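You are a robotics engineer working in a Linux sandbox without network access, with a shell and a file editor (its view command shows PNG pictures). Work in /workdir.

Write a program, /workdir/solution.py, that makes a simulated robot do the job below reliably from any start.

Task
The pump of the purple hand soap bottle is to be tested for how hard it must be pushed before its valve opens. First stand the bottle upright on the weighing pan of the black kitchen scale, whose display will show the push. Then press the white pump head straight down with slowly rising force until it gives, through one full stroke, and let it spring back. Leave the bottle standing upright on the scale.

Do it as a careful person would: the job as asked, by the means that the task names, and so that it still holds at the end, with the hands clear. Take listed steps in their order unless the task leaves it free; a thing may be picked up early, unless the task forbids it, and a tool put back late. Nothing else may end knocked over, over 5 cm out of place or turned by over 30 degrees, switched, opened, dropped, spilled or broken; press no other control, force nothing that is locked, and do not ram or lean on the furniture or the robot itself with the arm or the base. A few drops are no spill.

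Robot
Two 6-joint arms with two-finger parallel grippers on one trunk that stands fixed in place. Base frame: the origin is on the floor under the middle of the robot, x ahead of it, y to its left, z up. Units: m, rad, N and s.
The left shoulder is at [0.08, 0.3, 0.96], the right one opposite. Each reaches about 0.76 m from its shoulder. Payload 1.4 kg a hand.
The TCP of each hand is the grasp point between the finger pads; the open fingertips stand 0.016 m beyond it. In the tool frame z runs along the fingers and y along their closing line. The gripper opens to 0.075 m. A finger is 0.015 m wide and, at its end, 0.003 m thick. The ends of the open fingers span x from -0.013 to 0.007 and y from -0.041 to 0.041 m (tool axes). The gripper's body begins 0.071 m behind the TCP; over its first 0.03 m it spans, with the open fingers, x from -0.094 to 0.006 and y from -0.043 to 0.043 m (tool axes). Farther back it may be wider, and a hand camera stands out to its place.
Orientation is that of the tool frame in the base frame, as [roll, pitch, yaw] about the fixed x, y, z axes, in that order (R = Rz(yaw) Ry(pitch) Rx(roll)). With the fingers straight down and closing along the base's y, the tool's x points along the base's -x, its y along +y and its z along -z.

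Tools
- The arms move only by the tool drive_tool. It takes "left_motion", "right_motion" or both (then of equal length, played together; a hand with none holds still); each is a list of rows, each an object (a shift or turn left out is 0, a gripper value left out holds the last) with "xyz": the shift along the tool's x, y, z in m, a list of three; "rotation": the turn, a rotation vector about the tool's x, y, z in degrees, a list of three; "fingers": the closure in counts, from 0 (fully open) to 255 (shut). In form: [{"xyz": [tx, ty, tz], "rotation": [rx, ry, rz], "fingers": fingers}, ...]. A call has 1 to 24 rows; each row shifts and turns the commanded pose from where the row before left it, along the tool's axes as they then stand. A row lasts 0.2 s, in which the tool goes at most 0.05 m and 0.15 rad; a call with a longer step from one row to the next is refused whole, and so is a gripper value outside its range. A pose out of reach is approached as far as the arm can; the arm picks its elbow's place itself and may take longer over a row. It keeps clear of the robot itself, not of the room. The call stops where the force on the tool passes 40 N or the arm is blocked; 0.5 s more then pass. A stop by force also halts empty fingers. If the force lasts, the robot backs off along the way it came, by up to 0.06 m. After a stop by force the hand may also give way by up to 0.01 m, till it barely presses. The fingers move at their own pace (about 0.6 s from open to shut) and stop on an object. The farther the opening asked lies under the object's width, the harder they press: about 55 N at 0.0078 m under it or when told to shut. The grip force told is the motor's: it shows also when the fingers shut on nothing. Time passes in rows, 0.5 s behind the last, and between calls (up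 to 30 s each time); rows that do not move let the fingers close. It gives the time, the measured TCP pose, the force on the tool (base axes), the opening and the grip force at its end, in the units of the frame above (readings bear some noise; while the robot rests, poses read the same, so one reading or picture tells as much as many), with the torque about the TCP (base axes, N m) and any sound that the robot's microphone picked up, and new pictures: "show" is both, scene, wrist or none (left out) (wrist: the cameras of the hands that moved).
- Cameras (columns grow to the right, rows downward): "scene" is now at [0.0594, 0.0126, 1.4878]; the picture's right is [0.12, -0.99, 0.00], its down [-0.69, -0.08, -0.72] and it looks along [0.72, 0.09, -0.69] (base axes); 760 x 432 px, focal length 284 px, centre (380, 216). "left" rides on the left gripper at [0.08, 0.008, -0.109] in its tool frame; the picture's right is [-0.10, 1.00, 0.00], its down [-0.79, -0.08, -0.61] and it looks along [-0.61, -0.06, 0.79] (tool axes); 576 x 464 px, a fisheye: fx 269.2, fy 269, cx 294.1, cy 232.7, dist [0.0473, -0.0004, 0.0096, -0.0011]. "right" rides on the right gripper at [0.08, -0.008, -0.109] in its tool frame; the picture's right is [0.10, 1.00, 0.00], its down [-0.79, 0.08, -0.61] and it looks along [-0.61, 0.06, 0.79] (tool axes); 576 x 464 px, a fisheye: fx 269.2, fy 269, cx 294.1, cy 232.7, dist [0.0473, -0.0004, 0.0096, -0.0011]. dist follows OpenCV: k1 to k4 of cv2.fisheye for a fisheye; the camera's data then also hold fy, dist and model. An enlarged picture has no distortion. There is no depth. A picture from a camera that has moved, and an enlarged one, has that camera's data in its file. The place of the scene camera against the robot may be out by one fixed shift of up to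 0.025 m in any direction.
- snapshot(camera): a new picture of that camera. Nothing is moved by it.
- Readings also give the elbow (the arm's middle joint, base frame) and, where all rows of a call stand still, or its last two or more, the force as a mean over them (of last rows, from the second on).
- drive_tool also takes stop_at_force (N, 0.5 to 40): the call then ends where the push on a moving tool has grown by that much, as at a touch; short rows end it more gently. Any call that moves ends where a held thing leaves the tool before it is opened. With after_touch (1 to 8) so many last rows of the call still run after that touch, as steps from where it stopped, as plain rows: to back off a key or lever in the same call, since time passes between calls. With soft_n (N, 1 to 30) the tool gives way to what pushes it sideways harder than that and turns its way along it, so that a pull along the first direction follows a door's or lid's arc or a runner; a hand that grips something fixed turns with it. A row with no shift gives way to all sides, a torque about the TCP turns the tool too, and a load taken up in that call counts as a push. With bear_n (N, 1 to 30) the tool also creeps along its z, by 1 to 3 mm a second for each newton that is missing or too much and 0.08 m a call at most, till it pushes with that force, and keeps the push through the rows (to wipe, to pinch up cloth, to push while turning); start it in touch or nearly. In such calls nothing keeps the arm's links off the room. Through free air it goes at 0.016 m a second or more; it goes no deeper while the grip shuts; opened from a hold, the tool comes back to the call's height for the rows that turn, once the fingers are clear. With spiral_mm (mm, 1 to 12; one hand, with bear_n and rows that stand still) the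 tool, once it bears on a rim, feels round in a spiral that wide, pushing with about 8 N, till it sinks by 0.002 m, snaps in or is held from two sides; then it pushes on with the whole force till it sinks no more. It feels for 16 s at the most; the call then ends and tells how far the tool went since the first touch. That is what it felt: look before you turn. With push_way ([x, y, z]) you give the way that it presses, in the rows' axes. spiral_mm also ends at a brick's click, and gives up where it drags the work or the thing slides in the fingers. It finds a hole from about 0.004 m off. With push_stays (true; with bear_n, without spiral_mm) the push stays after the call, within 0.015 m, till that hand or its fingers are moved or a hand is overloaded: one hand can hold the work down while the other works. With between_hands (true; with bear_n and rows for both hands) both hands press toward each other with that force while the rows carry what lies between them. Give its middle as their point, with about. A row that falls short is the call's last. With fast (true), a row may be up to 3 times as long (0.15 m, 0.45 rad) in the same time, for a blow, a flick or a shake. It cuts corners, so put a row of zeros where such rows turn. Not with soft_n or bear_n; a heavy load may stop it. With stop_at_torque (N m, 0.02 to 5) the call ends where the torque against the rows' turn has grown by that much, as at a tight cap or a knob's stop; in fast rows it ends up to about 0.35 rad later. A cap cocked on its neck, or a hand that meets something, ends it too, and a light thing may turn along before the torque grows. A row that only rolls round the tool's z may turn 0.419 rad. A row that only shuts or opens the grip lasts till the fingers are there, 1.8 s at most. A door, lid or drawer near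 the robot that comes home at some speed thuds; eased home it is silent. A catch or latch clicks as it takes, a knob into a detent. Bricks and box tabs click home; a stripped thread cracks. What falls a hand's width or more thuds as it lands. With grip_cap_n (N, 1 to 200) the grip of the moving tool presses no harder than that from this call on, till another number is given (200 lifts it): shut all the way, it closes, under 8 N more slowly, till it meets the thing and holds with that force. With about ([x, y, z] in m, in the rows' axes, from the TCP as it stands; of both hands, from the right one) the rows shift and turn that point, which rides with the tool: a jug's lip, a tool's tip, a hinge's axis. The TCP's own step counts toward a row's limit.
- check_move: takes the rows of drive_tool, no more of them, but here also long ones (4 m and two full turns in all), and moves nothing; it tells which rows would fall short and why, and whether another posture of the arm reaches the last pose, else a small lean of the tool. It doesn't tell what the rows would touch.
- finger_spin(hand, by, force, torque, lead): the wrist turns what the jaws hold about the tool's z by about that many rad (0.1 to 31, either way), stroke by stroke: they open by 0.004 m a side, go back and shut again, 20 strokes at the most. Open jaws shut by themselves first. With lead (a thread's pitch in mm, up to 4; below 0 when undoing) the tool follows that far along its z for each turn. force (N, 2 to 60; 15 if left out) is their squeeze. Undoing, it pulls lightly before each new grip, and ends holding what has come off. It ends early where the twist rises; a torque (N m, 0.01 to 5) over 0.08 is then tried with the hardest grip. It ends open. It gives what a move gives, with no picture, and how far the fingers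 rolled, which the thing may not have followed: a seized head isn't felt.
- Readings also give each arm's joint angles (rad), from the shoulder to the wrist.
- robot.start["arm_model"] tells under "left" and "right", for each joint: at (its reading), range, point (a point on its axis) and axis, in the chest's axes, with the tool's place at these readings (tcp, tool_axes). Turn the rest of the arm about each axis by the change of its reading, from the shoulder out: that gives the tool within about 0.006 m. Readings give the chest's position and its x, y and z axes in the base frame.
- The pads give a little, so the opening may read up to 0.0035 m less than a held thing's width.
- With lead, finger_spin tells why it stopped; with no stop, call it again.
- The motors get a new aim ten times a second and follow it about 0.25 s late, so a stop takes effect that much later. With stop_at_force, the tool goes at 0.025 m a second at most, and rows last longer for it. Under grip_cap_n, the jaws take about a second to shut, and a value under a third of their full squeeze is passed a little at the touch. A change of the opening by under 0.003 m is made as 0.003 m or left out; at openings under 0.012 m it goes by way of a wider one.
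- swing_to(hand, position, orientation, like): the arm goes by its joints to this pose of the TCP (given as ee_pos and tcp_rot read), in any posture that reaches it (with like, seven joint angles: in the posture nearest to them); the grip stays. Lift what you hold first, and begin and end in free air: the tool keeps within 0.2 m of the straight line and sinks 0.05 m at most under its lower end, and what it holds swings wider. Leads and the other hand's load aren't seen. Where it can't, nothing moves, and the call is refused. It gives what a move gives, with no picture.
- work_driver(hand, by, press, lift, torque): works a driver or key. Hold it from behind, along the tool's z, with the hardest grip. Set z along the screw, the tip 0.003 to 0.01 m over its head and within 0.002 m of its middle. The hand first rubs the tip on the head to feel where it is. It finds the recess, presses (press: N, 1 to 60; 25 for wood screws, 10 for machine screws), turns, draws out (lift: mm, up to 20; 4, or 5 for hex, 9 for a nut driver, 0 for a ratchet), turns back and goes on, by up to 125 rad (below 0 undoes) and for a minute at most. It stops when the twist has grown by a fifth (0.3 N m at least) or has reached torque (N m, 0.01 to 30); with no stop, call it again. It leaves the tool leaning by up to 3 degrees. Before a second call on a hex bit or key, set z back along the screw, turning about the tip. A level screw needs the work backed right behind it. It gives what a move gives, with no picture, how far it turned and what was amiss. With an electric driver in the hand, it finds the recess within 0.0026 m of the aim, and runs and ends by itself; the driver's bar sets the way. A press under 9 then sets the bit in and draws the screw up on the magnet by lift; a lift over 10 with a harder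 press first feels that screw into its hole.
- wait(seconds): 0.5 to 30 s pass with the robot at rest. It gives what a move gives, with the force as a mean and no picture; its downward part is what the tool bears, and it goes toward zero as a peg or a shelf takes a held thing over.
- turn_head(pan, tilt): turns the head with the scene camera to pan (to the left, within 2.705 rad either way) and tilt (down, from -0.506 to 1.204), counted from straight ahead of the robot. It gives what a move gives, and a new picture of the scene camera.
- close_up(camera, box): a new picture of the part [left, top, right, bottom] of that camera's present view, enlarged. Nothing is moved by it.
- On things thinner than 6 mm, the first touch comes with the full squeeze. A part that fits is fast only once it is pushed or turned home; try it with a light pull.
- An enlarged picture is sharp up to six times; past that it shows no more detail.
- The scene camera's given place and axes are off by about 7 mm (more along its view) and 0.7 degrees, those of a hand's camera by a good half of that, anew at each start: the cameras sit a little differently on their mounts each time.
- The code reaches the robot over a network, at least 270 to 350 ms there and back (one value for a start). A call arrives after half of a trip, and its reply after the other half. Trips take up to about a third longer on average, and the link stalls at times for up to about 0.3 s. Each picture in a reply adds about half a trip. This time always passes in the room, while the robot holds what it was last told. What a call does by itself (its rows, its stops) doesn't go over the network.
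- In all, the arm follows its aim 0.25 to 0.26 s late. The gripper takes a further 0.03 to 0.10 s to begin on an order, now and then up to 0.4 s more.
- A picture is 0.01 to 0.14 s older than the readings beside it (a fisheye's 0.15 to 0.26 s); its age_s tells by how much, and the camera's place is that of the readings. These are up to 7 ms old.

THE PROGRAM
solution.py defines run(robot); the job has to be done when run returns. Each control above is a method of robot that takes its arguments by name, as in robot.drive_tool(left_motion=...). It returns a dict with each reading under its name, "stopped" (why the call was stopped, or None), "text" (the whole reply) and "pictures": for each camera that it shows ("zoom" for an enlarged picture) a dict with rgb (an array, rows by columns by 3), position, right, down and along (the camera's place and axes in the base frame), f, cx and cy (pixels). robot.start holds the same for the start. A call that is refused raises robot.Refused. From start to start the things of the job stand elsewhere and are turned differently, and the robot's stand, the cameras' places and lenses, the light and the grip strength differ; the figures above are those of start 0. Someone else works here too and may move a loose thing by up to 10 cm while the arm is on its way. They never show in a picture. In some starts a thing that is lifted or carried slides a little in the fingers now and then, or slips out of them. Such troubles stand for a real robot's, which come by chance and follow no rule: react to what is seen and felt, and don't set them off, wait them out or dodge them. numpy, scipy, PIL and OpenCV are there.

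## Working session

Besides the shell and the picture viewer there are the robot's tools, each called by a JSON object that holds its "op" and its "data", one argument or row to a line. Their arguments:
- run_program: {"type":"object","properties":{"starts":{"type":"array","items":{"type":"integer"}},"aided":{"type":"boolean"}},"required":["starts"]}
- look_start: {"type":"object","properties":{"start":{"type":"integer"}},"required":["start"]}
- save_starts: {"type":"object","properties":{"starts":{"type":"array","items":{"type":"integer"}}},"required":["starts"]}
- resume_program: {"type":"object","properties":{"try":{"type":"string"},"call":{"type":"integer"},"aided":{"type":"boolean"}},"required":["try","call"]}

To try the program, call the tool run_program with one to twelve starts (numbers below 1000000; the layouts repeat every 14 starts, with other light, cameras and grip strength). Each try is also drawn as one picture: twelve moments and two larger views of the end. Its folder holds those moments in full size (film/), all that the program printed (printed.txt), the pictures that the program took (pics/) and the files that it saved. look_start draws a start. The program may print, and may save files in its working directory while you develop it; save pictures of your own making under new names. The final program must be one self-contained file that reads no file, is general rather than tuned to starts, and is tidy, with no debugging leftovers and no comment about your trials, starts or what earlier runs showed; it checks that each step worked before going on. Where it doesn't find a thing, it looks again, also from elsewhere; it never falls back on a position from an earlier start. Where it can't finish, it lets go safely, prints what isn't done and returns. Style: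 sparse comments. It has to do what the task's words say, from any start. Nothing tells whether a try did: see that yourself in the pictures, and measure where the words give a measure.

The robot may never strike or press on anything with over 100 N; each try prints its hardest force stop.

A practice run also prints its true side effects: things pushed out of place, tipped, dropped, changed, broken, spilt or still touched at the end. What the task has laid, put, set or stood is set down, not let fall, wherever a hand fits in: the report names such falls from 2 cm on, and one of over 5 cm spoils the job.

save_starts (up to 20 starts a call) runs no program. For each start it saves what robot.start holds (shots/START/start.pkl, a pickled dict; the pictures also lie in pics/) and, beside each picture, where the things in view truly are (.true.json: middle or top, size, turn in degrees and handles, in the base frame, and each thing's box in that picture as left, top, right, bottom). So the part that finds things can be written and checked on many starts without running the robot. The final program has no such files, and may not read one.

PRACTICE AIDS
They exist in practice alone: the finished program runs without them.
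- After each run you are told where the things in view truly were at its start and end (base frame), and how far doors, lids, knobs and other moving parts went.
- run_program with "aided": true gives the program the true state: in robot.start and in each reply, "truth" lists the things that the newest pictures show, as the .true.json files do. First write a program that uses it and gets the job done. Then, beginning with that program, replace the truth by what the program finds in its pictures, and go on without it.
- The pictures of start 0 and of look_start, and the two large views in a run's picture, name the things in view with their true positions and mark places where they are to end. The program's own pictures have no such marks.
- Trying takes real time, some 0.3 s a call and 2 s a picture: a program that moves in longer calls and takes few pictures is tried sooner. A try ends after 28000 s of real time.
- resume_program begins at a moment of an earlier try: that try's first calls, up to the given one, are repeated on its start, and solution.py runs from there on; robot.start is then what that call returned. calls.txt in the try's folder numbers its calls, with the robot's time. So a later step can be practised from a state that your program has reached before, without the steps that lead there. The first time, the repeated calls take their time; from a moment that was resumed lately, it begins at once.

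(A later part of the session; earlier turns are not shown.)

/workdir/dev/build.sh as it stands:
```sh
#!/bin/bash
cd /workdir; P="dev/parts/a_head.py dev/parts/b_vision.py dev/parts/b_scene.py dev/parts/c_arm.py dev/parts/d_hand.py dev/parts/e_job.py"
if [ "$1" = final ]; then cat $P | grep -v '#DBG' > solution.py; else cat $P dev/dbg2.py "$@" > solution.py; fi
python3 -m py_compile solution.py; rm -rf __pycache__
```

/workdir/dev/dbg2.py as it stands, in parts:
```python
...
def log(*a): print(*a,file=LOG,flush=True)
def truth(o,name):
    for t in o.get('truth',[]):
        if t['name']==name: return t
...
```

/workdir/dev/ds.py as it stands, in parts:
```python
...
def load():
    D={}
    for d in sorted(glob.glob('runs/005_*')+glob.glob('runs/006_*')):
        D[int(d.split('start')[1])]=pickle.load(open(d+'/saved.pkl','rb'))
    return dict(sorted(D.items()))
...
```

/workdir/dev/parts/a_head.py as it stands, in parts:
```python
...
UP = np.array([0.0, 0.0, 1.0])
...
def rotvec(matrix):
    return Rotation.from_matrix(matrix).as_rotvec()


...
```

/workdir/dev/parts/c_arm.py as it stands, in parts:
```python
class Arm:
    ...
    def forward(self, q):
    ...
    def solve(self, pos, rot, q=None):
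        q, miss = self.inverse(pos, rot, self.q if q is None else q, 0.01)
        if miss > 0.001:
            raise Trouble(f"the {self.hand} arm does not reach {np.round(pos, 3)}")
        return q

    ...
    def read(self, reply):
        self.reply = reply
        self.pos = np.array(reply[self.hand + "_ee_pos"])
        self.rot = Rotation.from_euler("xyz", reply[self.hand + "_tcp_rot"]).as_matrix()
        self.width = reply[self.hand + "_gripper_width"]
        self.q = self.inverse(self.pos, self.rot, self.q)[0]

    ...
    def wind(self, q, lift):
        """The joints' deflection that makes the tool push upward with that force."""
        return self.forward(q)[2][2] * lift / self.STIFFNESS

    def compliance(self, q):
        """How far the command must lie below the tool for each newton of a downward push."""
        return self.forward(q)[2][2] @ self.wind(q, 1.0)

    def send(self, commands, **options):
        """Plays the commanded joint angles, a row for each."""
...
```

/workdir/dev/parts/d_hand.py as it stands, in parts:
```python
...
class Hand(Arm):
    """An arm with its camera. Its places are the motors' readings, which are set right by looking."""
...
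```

```bash
cd /workdir; cat > dev/lg.sh <<'E'
#!/bin/bash
# lg.sh run [pattern-to-drop]
grep -v "${2:-^   see\|^in0\|^fingers}" /workdir/runs/$1/log.txt | sed 's/ e= lag/ lag/; s/stopped in row/row/; s/; the commanded.*//; s/\[ */[/g; s/  */ /g' | cut -c1-175
E
chmod +x dev/lg.sh; dev/lg.sh 026_start23 | head -90
```

```text
scale [0.5398 0.1454 0.9346] 1.3 0.82
bottle [0.5269 -0.0769 0.9166] [-13. -222. -18.] 3 0.58
near l t=19.1 p=[0.3722 0.0497 1.0725] lag=4 pitch=0.2 L=0.0 Fz=1.2 w=0.0749 | ([0.502, -0.08, 0.997], -90.0, 0) -0.0 
track [0.6 -0.2 -0. ] 0.66
bottle [0.5273 -0.0771 0.9166] [-13. -222. -18.] 4 0.6
grip l t=37.0 p=[0.4979 -0.0885 1.0901] e=[1.6 -2.3 -3. ] lag=3 pitch=-4.0 L=0.0 Fz=-0.8 w=0.0328 | ([0.502, -0.08, 0.997], -90.0, 0) -0.0 
 held [-0.5 0.1 -5.8] 0.71 [-3.2 -0.1]
bias [-0.0342 -0.0081 0.0149] [-3.4 -2.2 -0. ]
STOP the left arm was stopped: row 14 (left hand): the arm was blocked
carry l t=42.5 p=[0.4968 -0.0888 1.093 ] e=[-0.6 0.3 -31.1] lag=0 pitch=0.9 L=0.0 Fz=-1.4 w=0.0328 | ([0.494, -0.076, 0.999], -90.0, 5) -0.0 
 held [-0.2 0.4 -5.8] 0.7 [-3.3 -0.1]
STOP the left arm was stopped: row 14 (left hand): the arm was blocked
carry l t=47.9 p=[0.4847 -0.0816 1.0996] e=[-1.5 -1.4 -24.7] lag=0 pitch=-0.1 L=0.0 Fz=-1.2 w=0.0328 | ([0.483, -0.069, 1.005], -91.0, 4) -0.0 
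 held [-0.6 0.4 -5.8] 0.69 [-3.2 -0.1]
carry l t=58.8 p=[0.4754 -0.0721 1.1596] e=[-1.4 2.3 35.6] lag=10 pitch=-11.6 L=4.6 Fz=-4.0 w=0.0328 | ([0.487, -0.072, 1.063], -91.0, 7) -0.0 
 held [-0. 0.5 -6.3] 0.71 [-3.2 -0.1]
track [-90.8 -171.4 0. ] 0.21
carry l t=68.9 p=[0.51 0.135 1.1466] e=[-1.9 0.5 22. ] lag=30 pitch=-10.3 L=4.6 Fz=-9.0 w=0.0328 | ([0.517, 0.131, 1.051], -69.0, 7) -0.0 
 held [-0.6 0.6 -5.9] 0.71 [-2.5 -0.1]
track [0.6 0.2 -0. ] 0.7
carry l t=76.8 p=[0.5103 0.1345 1.1473] e=[-1.8 -0.2 23.3] lag=28 pitch=-10.5 L=4.6 Fz=-4.7 w=0.0328 | ([0.518, 0.13, 1.052], -69.0, 7) -0.0 
 held [-0.6 0.6 -5.6] 0.7 [-2.9 -0.1]
track [-2.7 0.1 -0. ] 0.68
carry l t=84.4 p=[0.5077 0.1352 1.148 ] e=[-1.5 0.3 24. ] lag=28 pitch=-10.7 L=4.6 Fz=-5.6 w=0.0328 | ([0.515, 0.13, 1.053], -70.0, 7) -0.0 
 held [-0.8 0.1 -5.9] 0.71 [-3.1 -0.1]
track [0.7 -0. -0. ] 0.69
carry l t=92.0 p=[0.5091 0.1366 1.1447] e=[-1.3 1.4 21. ] lag=31 pitch=-10.3 L=4.6 Fz=-5.8 w=0.0325 | ([0.515, 0.133, 1.05], -70.0, 7) -0.0 
 held [-1. -0. -6.3] 0.73 [-3. -0.1]
track [-0.3 -0. -0. ] 0.69
carry l t=99.6 p=[0.5091 0.1354 1.1442] e=[-1.4 0.2 20.6] lag=31 pitch=-10.4 L=4.6 Fz=-6.6 w=0.0325 | ([0.515, 0.131, 1.049], -71.0, 7) -0.0 
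 held [-1. 0.2 -6.2] 0.73 [-3.1 -0.1]
track [-0.1 0.1 -0. ] 0.68
carry l t=107.2 p=[0.5083 0.1361 1.144 ] e=[-1.9 0.9 20.4] lag=31 pitch=-10.2 L=4.6 Fz=-8.7 w=0.0325 | ([0.514, 0.131, 1.049], -71.0, 7) -0.0 
 held [-0.6 0.3 -6.3] 0.7 [-3.2 -0.1]
track [0. -0.1 -0. ] 0.69
carry l t=114.9 p=[0.509 0.1359 1.1464] e=[-1.3 1. 22.5] lag=29 pitch=-10.3 L=4.6 Fz=-9.5 w=0.0325 | ([0.515, 0.131, 1.051], -71.0, 7) -0.0 
 held [-0.4 0.1 -6.6] 0.72 [-3.5 -0.1]
track [-0. -0. -0.] 0.71
right l t=118.6 p=[0.5187 0.1277 1.1764] lag=25 pitch=-11.1 L=4.6 Fz=-6.9 w=0.0325 | ([0.526, 0.124, 1.082], -72.0, 8) -0.0 
down l t=123.9 p=[0.5245 0.1182 1.1104] e=[-0. -4.2 2.3] lag=10 pitch=-6.4 L=0.0 Fz=0.5 w=0.0325 | ([0.525, 0.117, 1.017], -73.0, 4) -0.0 
open l t=125.4 p=[0.5248 0.1173 1.1227] lag=23 pitch=-9.2 L=0.0 Fz=0.1 w=0.0749 | ([0.526, 0.115, 1.015], -72.0, 0) -0.0 
TROUBLE the bottle does not get to its place
scale [0.5392 0.1457 0.9332] 0.9 0.77
bottle [0.55 0.1222 0.9332] [11. -23. -0.] 18 0.6
near l t=139.2 p=[0.3316 0.1915 1.1009] lag=3 pitch=-2.1 L=0.0 Fz=1.3 w=0.0749 | ([0.526, 0.115, 1.015], -72.0, 0) -0.0 
track [0.6 0.1 0. ] 0.72
bottle [0.55 0.1221 0.9332] [10. -24. -0.] 18 0.59
ov0,0.02 l t=150.4 p=[0.4185 0.1553 1.191 ] lag=8 pitch=0.7 L=0.0 Fz=-0.7 w=0.0 | ([0.526, 0.115, 1.015], -72.0, 0) -0.0 
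ov0.4,0.025 l t=154.8 p=[0.476 0.1519 1.1986] lag=6 pitch=1.6 L=0.0 Fz=-2.2 w=0.0 | ([0.526, 0.115, 1.015], -72.0, 0) -0.0 
ov0.8,0.022 l t=157.8 p=[0.5074 0.1395 1.1895] lag=5 pitch=1.6 L=0.0 Fz=-3.0 w=0.0 | ([0.526, 0.115, 1.015], -72.0, 0) -0.0 
ov1,0.012 l t=162.9 p=[0.5188 0.1225 1.1759] lag=5 pitch=3.3 L=0.0 Fz=-5.1 w=0.0 | ([0.526, 0.115, 1.015], -72.0, 0) -0.0 
ov1,0.005 l t=167.8 p=[0.5188 0.1204 1.1692] lag=14 pitch=2.5 L=0.0 Fz=-1.8 w=0.0 | ([0.526, 0.115, 1.015], -72.0, 0) -0.0 
ov1,0.004 l t=170.1 p=[0.5165 0.1207 1.1686] lag=9 pitch=2.4 L=0.0 Fz=1.3 w=0.0 | ([0.526, 0.115, 1.015], -72.0, 0) -0.0 
give 0.00644176017242714 [0.0641 0.206 1.5689 -0.0974 0.4109 -0.1504]
press l t=172.2 p=[0.5165 0.1214 1.1629] lag=6 pitch=2.8 L=-1.5 Fz=1.7 w=0.0 | ([0.526, 0.115, 1.015], -72.0, 0) 0.0002 
 stroke 0.2 0.77 [0.2 0.2 -0.5] [-0. 0.2]
press l t=175.0 p=[0.5161 0.1211 1.1622] lag=6 pitch=2.9 L=-3.0 Fz=3.0 w=0.0 | ([0.526, 0.115, 1.015], -72.0, 0) 0.001 
 stroke 1.0 0.77 [-0.1 0. -0.5] [0.1 0.1]
press l t=177.8 p=[0.5152 0.1202 1.1602] lag=13 pitch=3.1 L=-4.5 Fz=4.5 w=0.0 | ([0.526, 0.115, 1.015], -72.0, 0) 0.0021 
 stroke 1.9 0.8 [0.3 0.1 -0.6] [0.1 -0. ]
press l t=180.6 p=[0.5149 0.1205 1.1582] lag=20 pitch=3.3 L=-6.0 Fz=6.4 w=0.0 | ([0.526, 0.115, 1.015], -72.0, 0) 0.0039 
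 stroke 3.8 0.8 [-0. -0.2 -0.4] [0.2 -0. ]
press l t=183.3 p=[0.5146 0.1209 1.1559] lag=27 pitch=3.5 L=-7.5 Fz=5.4 w=0.0 | ([0.526, 0.115, 1.015], -72.0, 0) 0.0056 
 stroke 5.5 0.8 [0.3 0.4 -0.5] [0.3 -0.2]
press l t=186.1 p=[0.5138 0.1208 1.1539] lag=35 pitch=3.9 L=-9.0 Fz=5.3 w=0.0 | ([0.526, 0.115, 1.015], -72.0, 0) 0.0072 
 stroke 7.1 0.78 [0. -0.3 -0.5] [0.3 -0.2]
press l t=189.1 p=[0.5141 0.1209 1.1527] lag=43 pitch=4.0 L=-10.5 Fz=6.9 w=0.0 | ([0.526, 0.115, 1.015], -72.0, 0) 0.008 
 stroke 7.9 0.8 [-0.1 0.2 -0.8] [0.4 -0.2]
press l t=191.9 p=[0.5141 0.1206 1.1513] lag=51 pitch=4.1 L=-12.0 Fz=7.7 w=0.0 | ([0.526, 0.115, 1.015], -72.0, 0) 0.009 
 stroke 8.9 0.79 [-0.1 -0.5 -0.1] [0.5 -0.3]
press l t=194.7 p=[0.5142 0.1208 1.149 ] lag=58 pitch=4.4 L=-13.5 Fz=11.4 w=0.0 | ([0.526, 0.115, 1.015], -72.0, 0) 0.0111 
 stroke 10.9 0.8 [0.2 0.7 -0.7] [0.5 -0.4]
press l t=197.4 p=[0.514 0.1205 1.1468] lag=64 pitch=4.6 L=-15.0 Fz=8.8 w=0.0 | ([0.526, 0.115, 1.015], -72.0, 0) 0.0121 
 stroke 12.0 0.81 [-0.4 -0.1 -0.5] [0.7 -0.4]
press l t=200.2 p=[0.5139 0.1213 1.1453] lag=72 pitch=4.7 L=-16.5 Fz=11.5 w=0.0 | ([0.526, 0.115, 1.015], -72.0, 0) 0.013 
 stroke 12.9 0.8 [-0.3 0.1 -1. ] [0.8 -0.3]
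off l t=205.3 p=[0.5124 0.1203 1.1852] lag=5 pitch=2.8 L=0.0 Fz=-4.7 w=0.0 | ([0.526, 0.115, 1.015], -72.0, 0) -0.0 
 stroke -0.1 0.72 [0.1 -0.3 0.1] [0.3 -0.7]
scale [0.5392 0.1456 0.9333] 0.9 0.77
bottle [0.5495 0.122 0.9333] [10. -24. -0.] 19 0.58
```

```bash
cd /workdir; dev/lg.sh 026_start22 XXX | tail -42
```

```text
bottle [0.6175 0.0141 0.9294] [1. 0. -0.] 21 0.45
fingers left [-0.0014 -0.003 -0.0007] 0.69
near l t=70.4 p=[0.4386 0.1059 1.0878] lag=5 pitch=0.4 L=0.0 Fz=-1.2 w=0.0749 | ([0.618, 0.019, 1.015], -71.0, 0) -0.0 
track [-0.3 0.2 -0. ] 0.74
bottle [0.6179 0.0142 0.9294] [1. -0. -0.] 20 0.45
 see [([-16.0, -0.9, 46.7], 0.74)] [-5.6 0.1]
ov0,0.02 l t=79.4 p=[0.5073 0.0635 1.2003] lag=3 pitch=-1.5 L=0.0 Fz=-2.8 w=0.0 | ([0.618, 0.019, 1.015], -71.0, 0) -0.0 
 see [([0.2, 2.5, 0.5], 0.68), ([-0.3, 2.9, 0.4], 0.71)] [0.4 0.2]
ov0.4,0.025 l t=83.5 p=[0.5631 0.0576 1.2066] lag=13 pitch=-0.2 L=0.0 Fz=1.7 w=0.0 | ([0.618, 0.019, 1.015], -71.0, 0) -0.0 
 see [([1.6, -0.1, -2.2], 0.58), ([1.5, 0.0, -2.3], 0.59)] [-0.8 -0.4]
ov0.8,0.022 l t=88.0 p=[0.5933 0.0431 1.2033] lag=7 pitch=1.3 L=0.0 Fz=-6.8 w=0.0 | ([0.618, 0.019, 1.015], -71.0, 0) -0.0 
 see [([2.7, -0.1, -0.1], 0.7), ([2.7, -0.1, -0.2], 0.69)] [-1.4 -0.1]
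ov1,0.012 l t=90.6 p=[0.6029 0.0248 1.1919] lag=6 pitch=1.3 L=0.0 Fz=-4.8 w=0.0 | ([0.618, 0.019, 1.015], -71.0, 0) -0.0 
 see [([-0.5, -0.8, -2.8], 0.67), ([-0.2, -1.6, -1.9], 0.54)] [0.1 0.8]
ov1,0.005 l t=96.8 p=[0.6043 0.0251 1.1829] lag=7 pitch=0.8 L=0.0 Fz=1.4 w=0.0 | ([0.618, 0.019, 1.015], -71.0, 0) -0.0 
 see [([1.4, 2.8, 0.5], 0.78), ([1.4, 2.7, 0.5], 0.75)] [-0.2 0.4]
ov1,0.004 l t=102.8 p=[0.6048 0.0276 1.1795] lag=6 pitch=0.5 L=0.0 Fz=-2.0 w=0.0 | ([0.618, 0.019, 1.015], -71.0, 0) -0.0 
give 0.00848441591215111 [0.2238 0.7163 0.8264 0.0483 0.4812 -0.1361]
press l t=104.9 p=[0.6056 0.0272 1.1731] lag=13 pitch=1.1 L=-1.5 Fz=0.3 w=0.0 | ([0.618, 0.019, 1.015], -71.0, 0) 0.0005 
 stroke 0.6 0.76 [-0.7 -1.5 -1.7] [-0. 0.2]
press l t=107.7 p=[0.6055 0.0266 1.1715] lag=24 pitch=1.3 L=-3.0 Fz=6.3 w=0.0 | ([0.618, 0.019, 1.015], -71.0, 0) 0.0013 
 stroke 2.0 0.76 [0.4 -0.4 -0.7] [0.1 0.4]
press l t=110.5 p=[0.6056 0.0268 1.1691] lag=34 pitch=1.7 L=-4.5 Fz=1.8 w=0.0 | ([0.618, 0.019, 1.015], -71.0, 0) 0.003 
 stroke 3.1 0.78 [0.2 -0.2 -0.6] [0.2 0.3]
press l t=113.3 p=[0.6072 0.0257 1.165 ] lag=42 pitch=1.6 L=-6.0 Fz=4.1 w=0.0 | ([0.618, 0.019, 1.015], -71.0, 0) 0.0063 
 stroke 6.3 0.79 [0.1 -0.1 -0.6] [0.3 0.1]
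press l t=116.2 p=[0.606 0.0267 1.1649] lag=54 pitch=1.9 L=-7.5 Fz=6.7 w=0.0 | ([0.618, 0.019, 1.015], -71.0, 0) 0.006 
 stroke 6.3 0.77 [0.3 -0.1 -0.9] [0.3 0.2]
press l t=119.2 p=[0.6064 0.0262 1.1615] lag=63 pitch=2.0 L=-9.0 Fz=3.5 w=0.0 | ([0.618, 0.019, 1.015], -71.0, 0) 0.0081 
 stroke 8.2 0.79 [0.3 0.3 -0.5] [0.4 0.2]
press l t=122.0 p=[0.607 0.026 1.1589] lag=73 pitch=2.1 L=-10.5 Fz=10.9 w=0.0 | ([0.618, 0.019, 1.015], -71.0, 0) 0.0108 
 stroke 10.8 0.8 [0.3 -0.4 -0.6] [0.6 0.2]
press l t=124.8 p=[0.6065 0.025 1.1579] lag=84 pitch=2.4 L=-12.0 Fz=8.7 w=0.0 | ([0.618, 0.019, 1.015], -71.0, 0) 0.0108 
 stroke 10.9 0.79 [-0.6 -0.5 -1. ] [0.7 0.1]
through 19.200000000000003
through l t=131.9 p=[0.6065 0.0254 1.1574] lag=83 pitch=2.2 L=-12.0 Fz=11.8 w=0.0 | ([0.618, 0.019, 1.015], -71.0, 0) 0.0118 
 stroke 11.8 0.8 [-0. 0.2 -0. ] [0.7 0.2]
off l t=137.0 p=[0.6082 0.0259 1.1906] lag=3 pitch=0.9 L=0.0 Fz=-6.2 w=0.0 | ([0.618, 0.019, 1.015], -71.0, 0) -0.0 
 see [([1.8, 0.5, 11.4], 0.76)] [-0.6 0. ]
 stroke 3.1 0.6 [-0.1 -0.2 -1. ] [0. -0.4]
scale [0.6171 0.0141 0.9291] -0.2 0.81
bottle [0.6178 0.0143 0.9291] [1. 0. -0.] 20 0.48
```

```bash
cd /workdir; dev/lg.sh 026_start18 "^   see\|^in0\|^fingers\|held \|^track" | head -50; grep -h "^carry\|^lower" runs/019_start1[469]/log.txt runs/019_start20/log.txt runs/018*/log.txt | sed 's/\[ */[/g; s/  */ /g; s/|.*//' | grep carry
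```

```text
scale [0.6141 0.2256 0.9486] -0.3 0.85
bottle [0.595 0.0055 0.9306] [-19. -220. -18.] 0 0.61
near l t=19.2 p=[0.419 0.1011 1.0894] lag=5 pitch=-0.0 L=0.0 Fz=-3.1 w=0.0749 | ([0.6, 0.019, 0.997], -90.0, 0) -0.0 
bottle [0.595 0.0054 0.9306] [-19. -220. -18.] -3 0.6
grip l t=44.8 p=[0.5859 0.014 1.1 ] e=[2.8 0.1 -3.2] lag=7 pitch=-6.5 L=0.0 Fz=-0.1 w=0.033 | ([0.6, 0.019, 0.997], -90.0, 0) -0.0 
bias [-0.0138 0.0097 0.0111] [-6.7 -3.6 0. ]
STOP the left arm was stopped: row 14 (left hand): the arm was blocked
carry l t=50.3 p=[0.5857 0.0126 1.1023] e=[0.2 -0.7 -31.7] lag=0 pitch=-1.6 L=0.0 Fz=-1.9 w=0.033 | ([0.593, 0.023, 0.999], -90.0, 5) -0.0 
carry l t=55.2 p=[0.5615 0.0242 1.2146] e=[-12.1 5.6 81.6] lag=0 pitch=-20.8 L=0.0 Fz=2.4 w=0.0091 | ([0.589, 0.008, 0.997], -67.0, 0) -0.0 
right l t=60.4 p=[0.6004 0.0045 1.2192] lag=5 pitch=-6.6 L=0.0 Fz=-5.6 w=0.0 | ([0.589, 0.008, 0.997], -67.0, 0) -0.0 
down l t=64.9 p=[0.598 0.0041 1.1608] e=[-2.6 0.7 40.2] lag=49 pitch=-12.8 L=0.0 Fz=4.9 w=0.0 | ([0.589, 0.008, 0.997], -67.0, 0) 0.0036 
open l t=66.4 p=[0.5984 0.0054 1.1637] lag=52 pitch=-13.8 L=0.0 Fz=4.3 w=0.0746 | ([0.583, -0.005, 1.001], -66.0, 10) 0.0038 
scale [0.6141 0.2256 0.9485] -0.3 0.85
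bottle [0.5841 -0.0059 0.9305] [-30. -231. -18.] 23 0.49
near l t=82.2 p=[0.4038 0.1045 1.0932] lag=7 pitch=-5.4 L=0.0 Fz=-0.3 w=0.0746 | ([0.589, 0.008, 0.997], -65.0, 0) -0.0 
bottle [0.5829 -0.0076 0.9305] [-32. -233. -18.] 36 0.42
grip l t=108.0 p=[0.5742 0.0035 1.1003] e=[2.3 -0.8 -4.4] lag=4 pitch=-6.3 L=0.0 Fz=0.4 w=0.033 | ([0.589, 0.008, 0.997], -65.0, 0) -0.0 
bias [-0.012 0.0131 0.0115] [-6.7 -3.7 0. ]
STOP the left arm was stopped: row 14 (left hand): the arm was blocked
carry l t=113.5 p=[0.5789 0.0025 1.1034] e=[4.6 -1.2 -30.9] lag=0 pitch=-1.7 L=0.0 Fz=-2.5 w=0.033 | ([0.586, 0.011, 1.0], -65.0, 5) -0.0 
STOP the left arm was stopped: row 14 (left hand): the arm was blocked
carry l t=119.1 p=[0.5673 0.0067 1.1048] e=[-0.6 -2.2 -29.4] lag=0 pitch=-1.8 L=0.0 Fz=-2.3 w=0.033 | ([0.574, 0.015, 1.0], -66.0, 5) -0.0 
STOP the left arm was stopped: row 13 (left hand): the arm was blocked
carry l t=124.3 p=[0.5555 0.0131 1.1216] e=[-0.7 0.6 -12.6] lag=0 pitch=-4.7 L=0.0 Fz=-1.8 w=0.033 | ([0.568, 0.02, 1.016], -65.0, 2) -0.0 
STOP the left arm was stopped: row 11 (left hand): the arm was blocked
carry l t=129.3 p=[0.5506 0.0154 1.1269] e=[-1. 0.2 -7. ] lag=0 pitch=-5.9 L=0.0 Fz=-2.9 w=0.033 | ([0.564, 0.022, 1.021], -66.0, 1) -0.0 
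STOP the left arm was stopped: row 10 (left hand): the arm was blocked
carry l t=134.1 p=[0.5468 0.0171 1.1274] e=[-2.6 1.1 -7.3] lag=0 pitch=-5.2 L=0.0 Fz=-1.8 w=0.033 | ([0.56, 0.024, 1.022], -66.0, 2) -0.0 
STOP the left arm was stopped: row 10 (left hand): the arm was blocked
carry l t=138.8 p=[0.5432 0.0197 1.1284] e=[-0.7 1.3 -5.6] lag=0 pitch=-5.5 L=0.0 Fz=-2.2 w=0.033 | ([0.557, 0.026, 1.023], -66.0, 1) -0.0 
STOP the left arm was stopped: row 10 (left hand): the arm was blocked
carry l t=143.5 p=[0.5408 0.0213 1.1278] e=[-0.5 0.1 -6.6] lag=0 pitch=-5.6 L=0.0 Fz=-2.1 w=0.033 | ([0.553, 0.027, 1.022], -66.0, 1) -0.0 
STOP the left arm was stopped: row 10 (left hand): the arm was blocked
carry l t=148.2 p=[0.5388 0.0221 1.1268] e=[0.1 0.1 -7.1] lag=0 pitch=-5.7 L=0.0 Fz=-3.1 w=0.033 | ([0.552, 0.028, 1.021], -66.0, 1) -0.0 
STOP the left arm was stopped: row 10 (left hand): the arm was blocked
carry l t=152.9 p=[0.5345 0.0249 1.127 ] e=[-2.5 2. -7.5] lag=0 pitch=-5.2 L=0.0 Fz=-2.0 w=0.033 | ([0.547, 0.032, 1.021], -65.0, 2) -0.0 
STOP the left arm was stopped: row 11 (left hand): the arm was blocked
carry l t=157.8 p=[0.5307 0.0262 1.1287] e=[-1.1 -0.3 -6.1] lag=0 pitch=-5.5 L=0.0 Fz=-2.3 w=0.033 | ([0.544, 0.033, 1.023], -66.0, 1) -0.0 
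TROUBLE the left arm was stopped: row 6 (left hand): the arm was blocked
open l t=163.0 p=[0.5295 0.0271 1.1011] lag=1 pitch=-6.6 L=0.0 Fz=1.0 w=0.0746 | ([0.544, 0.032, 0.997], -66.0, 0) -0.0 
TROUBLE the bottle does not get to its place
scale [0.614 0.2255 0.9486] -0.4 0.85
bottle [0.5386 0.0184 0.9306] [-75. -207. -18.] 26 0.48
near l t=178.1 p=[0.3577 0.1339 1.0945] lag=10 pitch=-5.6 L=0.0 Fz=-2.1 w=0.0746 | ([0.544, 0.032, 0.997], -66.0, 0) -0.0 
bottle [0.5384 0.0186 0.9306] [-76. -207. -18.] 25 0.48
grip l t=200.0 p=[0.5279 0.0259 1.0995] e=[1.2 -0.7 -3.1] lag=16 pitch=-6.2 L=0.0 Fz=1.6 w=0.033 | ([0.544, 0.032, 0.997], -66.0, 0) -0.0 
bias [-0.0128 0.009 0.0114] [-6.6 -3.5 0. ]
STOP the left arm was stopped: row 14 (left hand): the arm was blocked
carry l t=205.4 p=[0.5387 0.0393 1.1023] e=[10.5 12.9 -31.2] lag=0 pitch=-1.3 L=0.0 Fz=-1.3 w=0.033 | ([0.544, 0.046, 0.999], -64.0, 5) -0.0 
STOP the left arm was stopped: row 14 (left hand): the arm was blocked
carry r t=47.5 p=[0.6077 -0.1439 1.1102] e=[2.1 -0. -2.5] lag=69 pitch=-1.3 L=4.6 Fz=-7.7 w=0.033 
carry r t=54.9 p=[0.6196 0.0768 1.1098] e=[-0.2 -1.8 -2.9] lag=59 pitch=-0.4 L=4.6 Fz=-5.7 w=0.033 
carry r t=44.6 p=[0.4349 -0.1283 1.1166] e=[1. -0.2 0.2] lag=56 pitch=-1.1 L=4.6 Fz=-7.0 w=0.0331 
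carry r t=52.5 p=[0.4488 0.0971 1.1166] e=[0.5 1.9 0.2] lag=55 pitch=-1.3 L=4.6 Fz=-5.6 w=0.0331 
carry l t=49.1 p=[0.5518 -0.1283 1.1117] e=[0.8 -0.9 1.3] lag=74 pitch=0.3 L=4.6 Fz=-2.7 w=0.0329 
carry l t=54.6 p=[0.5687 0.0974 1.1145] e=[2.2 -0.4 4.1] lag=62 pitch=-0.1 L=4.6 Fz=-3.2 w=0.0329 
carry l t=43.1 p=[0.6106 0.0959 1.1076] e=[1.5 1. -1. ] lag=71 pitch=-0.1 L=4.6 Fz=-9.0 w=0.0331 
carry l t=48.2 p=[0.6225 0.3148 1.1091] e=[0.4 0.1 0.5] lag=57 pitch=-1.7 L=4.6 Fz=-5.6 w=0.0331 
carry r t=51.8 p=[0.7292 -0.0803 1.108 ] e=[3.5 -1. 6.6] lag=63 pitch=0.9 L=4.6 Fz=-7.6 w=0.0328 
carry r t=56.5 p=[0.649 -0.0481 1.1095] e=[3.3 1.2 8.1] lag=70 pitch=0.6 L=4.6 Fz=-3.6 w=0.0328 
carry l t=111.2 p=[0.643 -0.0508 1.1173] e=[3.1 -2.3 -2.8] lag=76 pitch=-2.8 L=4.6 Fz=-6.8 w=0.0329 
carry l t=116.4 p=[0.7351 0.1399 1.1176] e=[1.3 1. -2.5] lag=58 pitch=-1.9 L=4.6 Fz=-4.3 w=0.0329 
carry l t=42.5 p=[0.6031 0.129 1.1139] e=[1.8 0.6 -4.5] lag=62 pitch=-1.1 L=4.6 Fz=-4.2 w=0.0329 
carry l t=47.9 p=[0.6182 0.3457 1.116 ] e=[1.1 -1.3 -2.4] lag=55 pitch=-0.2 L=4.6 Fz=-4.8 w=0.0329 
```

```bash
cd /workdir; sed -n 24,34p runs/026_start18/calls.txt; cat > dev/e11.py <<'E'
import pickle
def revive(robot,start,hand,dq):
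    robot.start=pickle.load(open(f'/workdir/runs/006_start{start}/saved.pkl','rb'))['start']
    A=Hand(robot,hand); A.q=np.array(A.home); A.read(robot.wait(seconds=0.5))
    for _ in range(3): A.read(A.reply)
    A.sent=A.q+np.array(dq)/1000
    return A
def rep(A,tag):
    cp,cr,_=A.forward(A.sent); F=np.array(A.reply[A.hand+'_contact_force']); b=truth(A.reply,'hand soap bottle')
    print(f"{tag:6s} z={A.pos[2]:.4f} lag={np.linalg.norm(cp-A.pos)*1000:.0f} rot={np.degrees(np.linalg.norm(rotvec(cr@A.rot.T))):.1f} dq={((A.sent-A.q)*1000).round()} F={F} lim={50+4*np.linalg.norm(F):.0f} bz={b and b['centre'][2]} {A.reply['stopped'] and 'STOP'}")
def run(robot):
    A=revive(robot,4,'left',[0,0,0,0,0,0]); rep(A,'go'); print(A.wind(A.q,4.6)*1000,A.compliance(A.q))
    q0=A.q; q1=A.solve(A.pos+0.03*UP,A.rot); w=A.wind(q0,4.6)
    try:
        A.send([q0+w*k/6 for k in range(1,7)]+[q0+(q1-q0)*k/4+w*1.15 for k in range(1,5)]+[q1+w*1.15]+[q1+w*s for s in (1.0,0.9,0.8,0.8)]); rep(A,'up')
        for s in np.arange(0.85,1.6,0.05):
            A.send([q1+w*s]); rep(A,f'{s:.2f}')
    except Trouble as e: print(e); rep(A,'end')
E
dev/build.sh dev/e11.py
```

```text
24 44.8 s drive_tool
25 45.1 s close_up
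26 50.3 s drive_tool
27 50.6 s close_up
28 55.2 s drive_tool
29 55.5 s close_up
30 56.9 s close_up
31 60.4 s drive_tool
32 64.9 s drive_tool
33 66.4 s drive_tool
34 69.2 s drive_tool
```

{"op": "resume_program", "data": {
  "try": "026_start18",
  "call": 25,
  "aided": true
}}

```text
start 18: the program ran to its end; ended at 51 s after 2 calls; force stops 0; side effects: soap collar is still touched; picture: runs/027_start18/film.png
truly, at the start (base frame, m): hand soap bottle middle [0.6, 0.019, 0.997], turned -90.0 degrees; kitchen scale pan top [0.618, 0.239, 0.932], turned -90.0 degrees; soap pump middle [0.603, 0.011, 1.121], slid to -0.0 (shut 0.0, open 0.013); kitchen scale tare button middle [0.514, 0.184, 0.933], slid to -0.0 (shut 0.0, open 0.002); disposal switch middle [0.318, -0.42, 0.78], turned to -6.0 degrees (shut -6.0, open 6.0); kitchen scale middle [0.6, 0.239, 0.923], turned -90.0 degrees; soap pump collar middle [0.6, 0.019, 1.009], turned -90.0 degrees
truly, at the end (base frame, m): hand soap bottle middle [0.597, 0.02, 0.998], turned -90.0 degrees; kitchen scale pan top [0.618, 0.239, 0.932], turned -90.0 degrees; soap pump middle [0.606, 0.009, 1.121], slid to -0.0 (shut 0.0, open 0.013); soap pump collar middle [0.597, 0.019, 1.011], turned -90.0 degrees; kitchen scale tare button middle [0.514, 0.184, 0.933], slid to -0.0 (shut 0.0, open 0.002); kitchen scale middle [0.6, 0.239, 0.923], turned -90.0 degrees; disposal switch middle [0.318, -0.42, 0.78], turned to -6.0 degrees (shut -6.0, open 6.0); spray button middle [0.664, -0.633, 1.156], slid to -0.0 (shut 0.0, open 0.003); spray head middle [0.683, -0.644, 1.15], slid to -0.0 (shut 0.0, open 0.07)
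truly, parts that move: soap pump slides from 0 (shut) to 13 (open) mm: -0 at the start, -0 to -0 on the way, -0 at the end; kitchen scale tare button slides from 0 (shut) to 2 (open) mm: -0 at the start, -0 to -0 on the way, -0 at the end; disposal switch turns from -6 (shut) to 6 (open) degrees: -6 at the start, -6 to -6 on the way, -6 at the end; spray button slides from 0 (shut) to 3 (open) mm: -0 at the start, -0 to -0 on the way, -0 at the end; spray head slides from 0 (shut) to 70 (open) mm: -0 at the start, -0 to -0 on the way, -0 at the end
go     z=1.0998 lag=0 rot=0.0 dq=[0. 0. 0. 0. 0. 0.] F=[-0.7  0.   1.9] lim=58 bz=0.997 None
[  -0.      -33.2638  -27.5956 -112.1037    0.1372    1.5801] 0.013002715691011064
the left arm was stopped: stopped in row 15 (left hand): the arm was blocked; the commanded pose is now the measured one
end    z=1.1014 lag=0 rot=0.0 dq=[0. 0. 0. 0. 0. 0.] F=[-0.6  0.8 -1.1] lim=56 bz=0.998 STOP
```

```bash
cd /workdir; python3 - <<'E'
s=open('dev/e11.py').read()
a=s.index("    try:\n        A.send([q0+w*k/6")
s=s[:a]+'''    try:
        for s in np.arange(0.3,1.9,0.07):
            A.send([q0+w*s]); rep(A,f'{s:.2f}')
    except Trouble as e: print(e); rep(A,'end')
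'''
open('dev/e11.py','w').write(s)
E
dev/build.sh dev/e11.py
```

```text
(no output)
```

{"op": "resume_program", "data": {
  "try": "026_start18",
  "call": 25,
  "aided": true
}}

```text
start 18: the program ran to its end; ended at 58 s after 11 calls; force stops 0; side effects: soap collar is still touched; picture: runs/028_start18/film.png
truly, at the start (base frame, m): hand soap bottle middle [0.6, 0.019, 0.997], turned -90.0 degrees; kitchen scale pan top [0.618, 0.239, 0.932], turned -90.0 degrees; soap pump middle [0.603, 0.011, 1.121], slid to -0.0 (shut 0.0, open 0.013); kitchen scale tare button middle [0.514, 0.184, 0.933], slid to -0.0 (shut 0.0, open 0.002); disposal switch middle [0.318, -0.42, 0.78], turned to -6.0 degrees (shut -6.0, open 6.0); kitchen scale middle [0.6, 0.239, 0.923], turned -90.0 degrees; soap pump collar middle [0.6, 0.019, 1.009], turned -90.0 degrees
truly, at the end (base frame, m): hand soap bottle middle [0.599, 0.018, 0.997], turned -91.0 degrees; soap pump middle [0.602, 0.01, 1.121], slid to -0.0 (shut 0.0, open 0.013); soap pump collar middle [0.599, 0.018, 1.009], turned -91.0 degrees; kitchen scale middle [0.6, 0.239, 0.923], turned -90.0 degrees; disposal switch middle [0.318, -0.42, 0.78], turned to -6.0 degrees (shut -6.0, open 6.0); spray button middle [0.664, -0.633, 1.156], slid to -0.0 (shut 0.0, open 0.003); spray head middle [0.683, -0.644, 1.15], slid to -0.0 (shut 0.0, open 0.07)
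truly, parts that move: soap pump slides from 0 (shut) to 13 (open) mm: -0 at the start, -0 to -0 on the way, -0 at the end; kitchen scale tare button slides from 0 (shut) to 2 (open) mm: -0 at the start, -0 to -0 on the way, -0 at the end; disposal switch turns from -6 (shut) to 6 (open) degrees: -6 at the start, -6 to -6 on the way, -6 at the end; spray button slides from 0 (shut) to 3 (open) mm: -0 at the start, -0 to -0 on the way, -0 at the end; spray head slides from 0 (shut) to 70 (open) mm: -0 at the start, -0 to -0 on the way, -0 at the end
go     z=1.0998 lag=0 rot=0.0 dq=[0. 0. 0. 0. 0. 0.] F=[0.1 0.3 1.8] lim=57 bz=0.997 None
[  -0.      -33.256   -27.5946 -112.1036    0.138     1.5801] 0.013000524655758582
0.30   z=1.1009 lag=17 rot=2.8 dq=[ -1. -10.  -8. -30.   3.  -1.] F=[ 0.3  0.2 -0.7] lim=53 bz=0.997 None
0.37   z=1.1011 lag=21 rot=3.4 dq=[ -0. -12.  -9. -38.   1.  -0.] F=[ 0.8 -0.3 -1.1] lim=56 bz=0.997 None
0.44   z=1.1014 lag=25 rot=4.1 dq=[  0. -14. -10. -48.   2.   1.] F=[-1.4 -0.5 -1.8] lim=59 bz=0.997 None
0.51   z=1.1015 lag=29 rot=4.7 dq=[  2. -17. -14. -51.   5.  -1.] F=[ 0.4 -0.8 -0.3] lim=54 bz=0.997 None
0.58   z=1.1016 lag=33 rot=5.4 dq=[  1. -17. -18. -59.   1.   1.] F=[ 0.3 -0.8 -0.5] lim=54 bz=0.997 None
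0.65   z=1.1018 lag=37 rot=6.1 dq=[  0. -19. -19. -68.   3.   1.] F=[ 1.3 -0.8 -1.2] lim=58 bz=0.997 None
0.72   z=1.1018 lag=41 rot=6.8 dq=[ -1. -22. -21. -76.   0.   1.] F=[-1.2  0.4 -3.3] lim=64 bz=0.997 None
0.79   z=1.1025 lag=45 rot=7.5 dq=[ -2. -23. -21. -86.   0.   2.] F=[ 1.2 -0.6 -2.6] lim=62 bz=0.997 None
0.86   z=1.1025 lag=49 rot=8.1 dq=[ -1. -26. -24. -90.   3.   1.] F=[-1.1  0.3 -3.5] lim=65 bz=0.997 None
the left arm was stopped: stopped in row 1 (left hand): the arm was blocked; the commanded pose is now the measured one
end    z=1.1004 lag=0 rot=0.0 dq=[0. 0. 0. 0. 0. 0.] F=[ 0.8 -1.  -0.9] lim=56 bz=0.997 STOP
```

```bash
cd /workdir; grep "^grip" runs/018_start1/log.txt runs/019_start14/log.txt runs/019_start19/log.txt | cut -c1-120; grep " 4[0-9]\.[0-9] s" runs/018_start1/calls.txt; sed -i "s/revive(robot,4,'left'/revive(robot,7,'right'/; s/np.arange(0.3,1.9,0.07)/np.arange(0.6,2.4,0.1)/" dev/e11.py; dev/build.sh dev/e11.py; grep " 4[0-9]\.[0-9] s" runs/025_start21/calls.txt
```

```text
runs/018_start1/log.txt:grip      r t=47.1 p=[ 0.7269 -0.08    1.0709] e=[ 1.2 -0.7  5.5] lag=13 pitch=0.6 L=0.0 Fz=-0.5
runs/018_start1/log.txt:grip      l t=106.3 p=[ 0.6402 -0.0488  1.0811] e=[ 0.3 -0.3 -3. ] lag=11 pitch=-2.0 L=0.0 Fz=0.
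runs/019_start14/log.txt:grip      r t=42.8 p=[ 0.6048 -0.1422  1.0762] e=[-0.8  1.7 -0.5] lag=11 pitch=-0.9 L=0.0 Fz=-0
runs/019_start19/log.txt:grip      l t=41.4 p=[ 0.5515 -0.1274  1.0741] e=[ 0.5  0.  -0.3] lag=5 pitch=0.3 L=0.0 Fz=1.1 
21 41.4 s drive_tool
22 42.6 s drive_tool
23 43.9 s drive_tool
24 45.1 s drive_tool
25 47.1 s drive_tool
26 47.5 s close_up
27 49.8 s drive_tool
21 41.1 s drive_tool
22 42.8 s drive_tool
23 45.8 s drive_tool
24 47.6 s drive_tool
25 49.3 s drive_tool
```

```bash
cd /workdir; sed -i "s/revive(robot,7,'right'/revive(robot,1,'right'/" dev/e11.py; sed -i "s#runs/006_start{start}/saved.pkl#runs/00{5 if start in (1,2) else 6}_start{start}/saved.pkl#" dev/e11.py; dev/build.sh dev/e11.py
```

```text
(no output)
```

{"op": "resume_program", "data": {
  "try": "018_start1",
  "call": 26,
  "aided": true
}}

```text
start 1: the program ran to its end; ended at 64 s after 15 calls; force stops 0; side effects: soap collar is still touched; picture: runs/029_start1/film.png
truly, at the start (base frame, m): hand soap bottle middle [0.712, -0.08, 0.997], turned -90.0 degrees; kitchen scale pan top [0.73, 0.14, 0.932], turned -90.0 degrees; soap pump middle [0.715, -0.088, 1.121], slid to -0.0 (shut 0.0, open 0.013); disposal switch middle [0.368, -0.37, 0.78], turned to -6.0 degrees (shut -6.0, open 6.0); left base unit door middle [0.384, 0.331, 0.521], turned to 0.0 degrees (shut 0.0, open 108.0); kitchen scale tare button middle [0.626, 0.085, 0.933], slid to -0.0 (shut 0.0, open 0.002)
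truly, at the end (base frame, m): hand soap bottle middle [0.711, -0.08, 0.997], turned -90.0 degrees; kitchen scale pan top [0.73, 0.14, 0.932], turned -90.0 degrees; soap pump middle [0.714, -0.088, 1.121], slid to -0.0 (shut 0.0, open 0.013); soap pump collar middle [0.711, -0.08, 1.009], turned -90.0 degrees; kitchen scale tare button middle [0.626, 0.085, 0.933], slid to -0.0 (shut 0.0, open 0.002); kitchen scale middle [0.712, 0.14, 0.923], turned -90.0 degrees; paper towel middle [1.088, -0.256, 1.071], its own corners [[1.15, -0.259, 0.939], [1.015, -0.237, 0.933], [1.105, -0.341, 1.163], [1.148, -0.258, 1.214]], 20% lying open
truly, parts that move: soap pump slides from 0 (shut) to 13 (open) mm: -0 at the start, -0 to -0 on the way, -0 at the end; disposal switch turns from -6 (shut) to 6 (open) degrees: -6 at the start, -6 to -6 on the way, -6 at the end; left base unit door turns from 0 (shut) to 108 (open) degrees: 0 at the start, 0 to 0 on the way, 0 at the end; kitchen scale tare button slides from 0 (shut) to 2 (open) mm: -0 at the start, -0 to -0 on the way, -0 at the end
go     z=1.0705 lag=0 rot=0.0 dq=[0. 0. 0. 0. 0. 0.] F=[1.5 0.4 0.2] lim=56 bz=0.997 None
[   0.      -39.246   -28.2244 -110.3221   -0.018     1.3089] 0.014587718133627773
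0.60   z=1.0724 lag=39 rot=5.7 dq=[  1. -21. -22. -56.   1.  -2.] F=[ 1.8  0.6 -2.8] lim=64 bz=0.997 None
0.70   z=1.0719 lag=46 rot=6.6 dq=[  2. -25. -28. -63.   1.  -2.] F=[-0.7  0.  -3.4] lim=64 bz=0.997 None
0.80   z=1.0728 lag=52 rot=7.6 dq=[  0. -27. -30. -75.  -0.  -2.] F=[ 2.8  1.2 -3.4] lim=68 bz=0.997 None
0.90   z=1.0733 lag=58 rot=8.5 dq=[ -0. -31. -33. -85.  -2.  -2.] F=[ 9.2  2.7 -4.6] lim=93 bz=0.997 None
1.00   z=1.0736 lag=64 rot=9.5 dq=[ -1. -35. -35. -96.  -2.  -2.] F=[ 0.6 -0.5 -6.6] lim=77 bz=0.997 None
1.10   z=1.0739 lag=71 rot=10.4 dq=[  -1.  -40.  -37. -105.   -4.   -1.] F=[-6.7 -1.9 -6.2] lim=87 bz=0.998 None
1.20   z=1.0759 lag=76 rot=11.1 dq=[   2.  -43.  -39. -112.    1.   -5.] F=[-6.9 -2.9 -7.3] lim=92 bz=1.0 None
1.30   z=1.0812 lag=77 rot=11.2 dq=[   1.  -45.  -40. -111.   -1.   -4.] F=[ 7.1  2.8 -4.9] lim=86 bz=1.004 None
1.40   z=1.0867 lag=79 rot=11.4 dq=[   1.  -46.  -39. -113.   -2.   -4.] F=[-0.1 -0.3 -7.1] lim=78 bz=1.01 None
1.50   z=1.0952 lag=77 rot=11.2 dq=[   0.  -40.  -45. -110.   -1.   -4.] F=[ 1.9  0.1 -5.7] lim=74 bz=1.019 None
1.60   z=1.1009 lag=78 rot=11.2 dq=[   1.  -42.  -47. -106.   -3.   -3.] F=[ 4.7  1.4 -4.2] lim=76 bz=1.024 None
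1.70   z=1.1051 lag=81 rot=11.5 dq=[   1.  -45.  -47. -108.   -1.   -4.] F=[ 0.8  0.5 -6.4] lim=76 bz=1.028 None
1.80   z=1.1165 lag=76 rot=11.2 dq=[   2.  -41.  -41. -113.   -2.   -4.] F=[-6.  -1.2 -7.3] lim=88 bz=1.04 None
the right arm was stopped: stopped in row 1 (right hand): the arm was blocked; the commanded pose is now the measured one
end    z=1.0721 lag=0 rot=0.0 dq=[0. 0. 0. 0. 0. 0.] F=[ 0.3  0.4 -2.3] lim=59 bz=0.997 STOP
```

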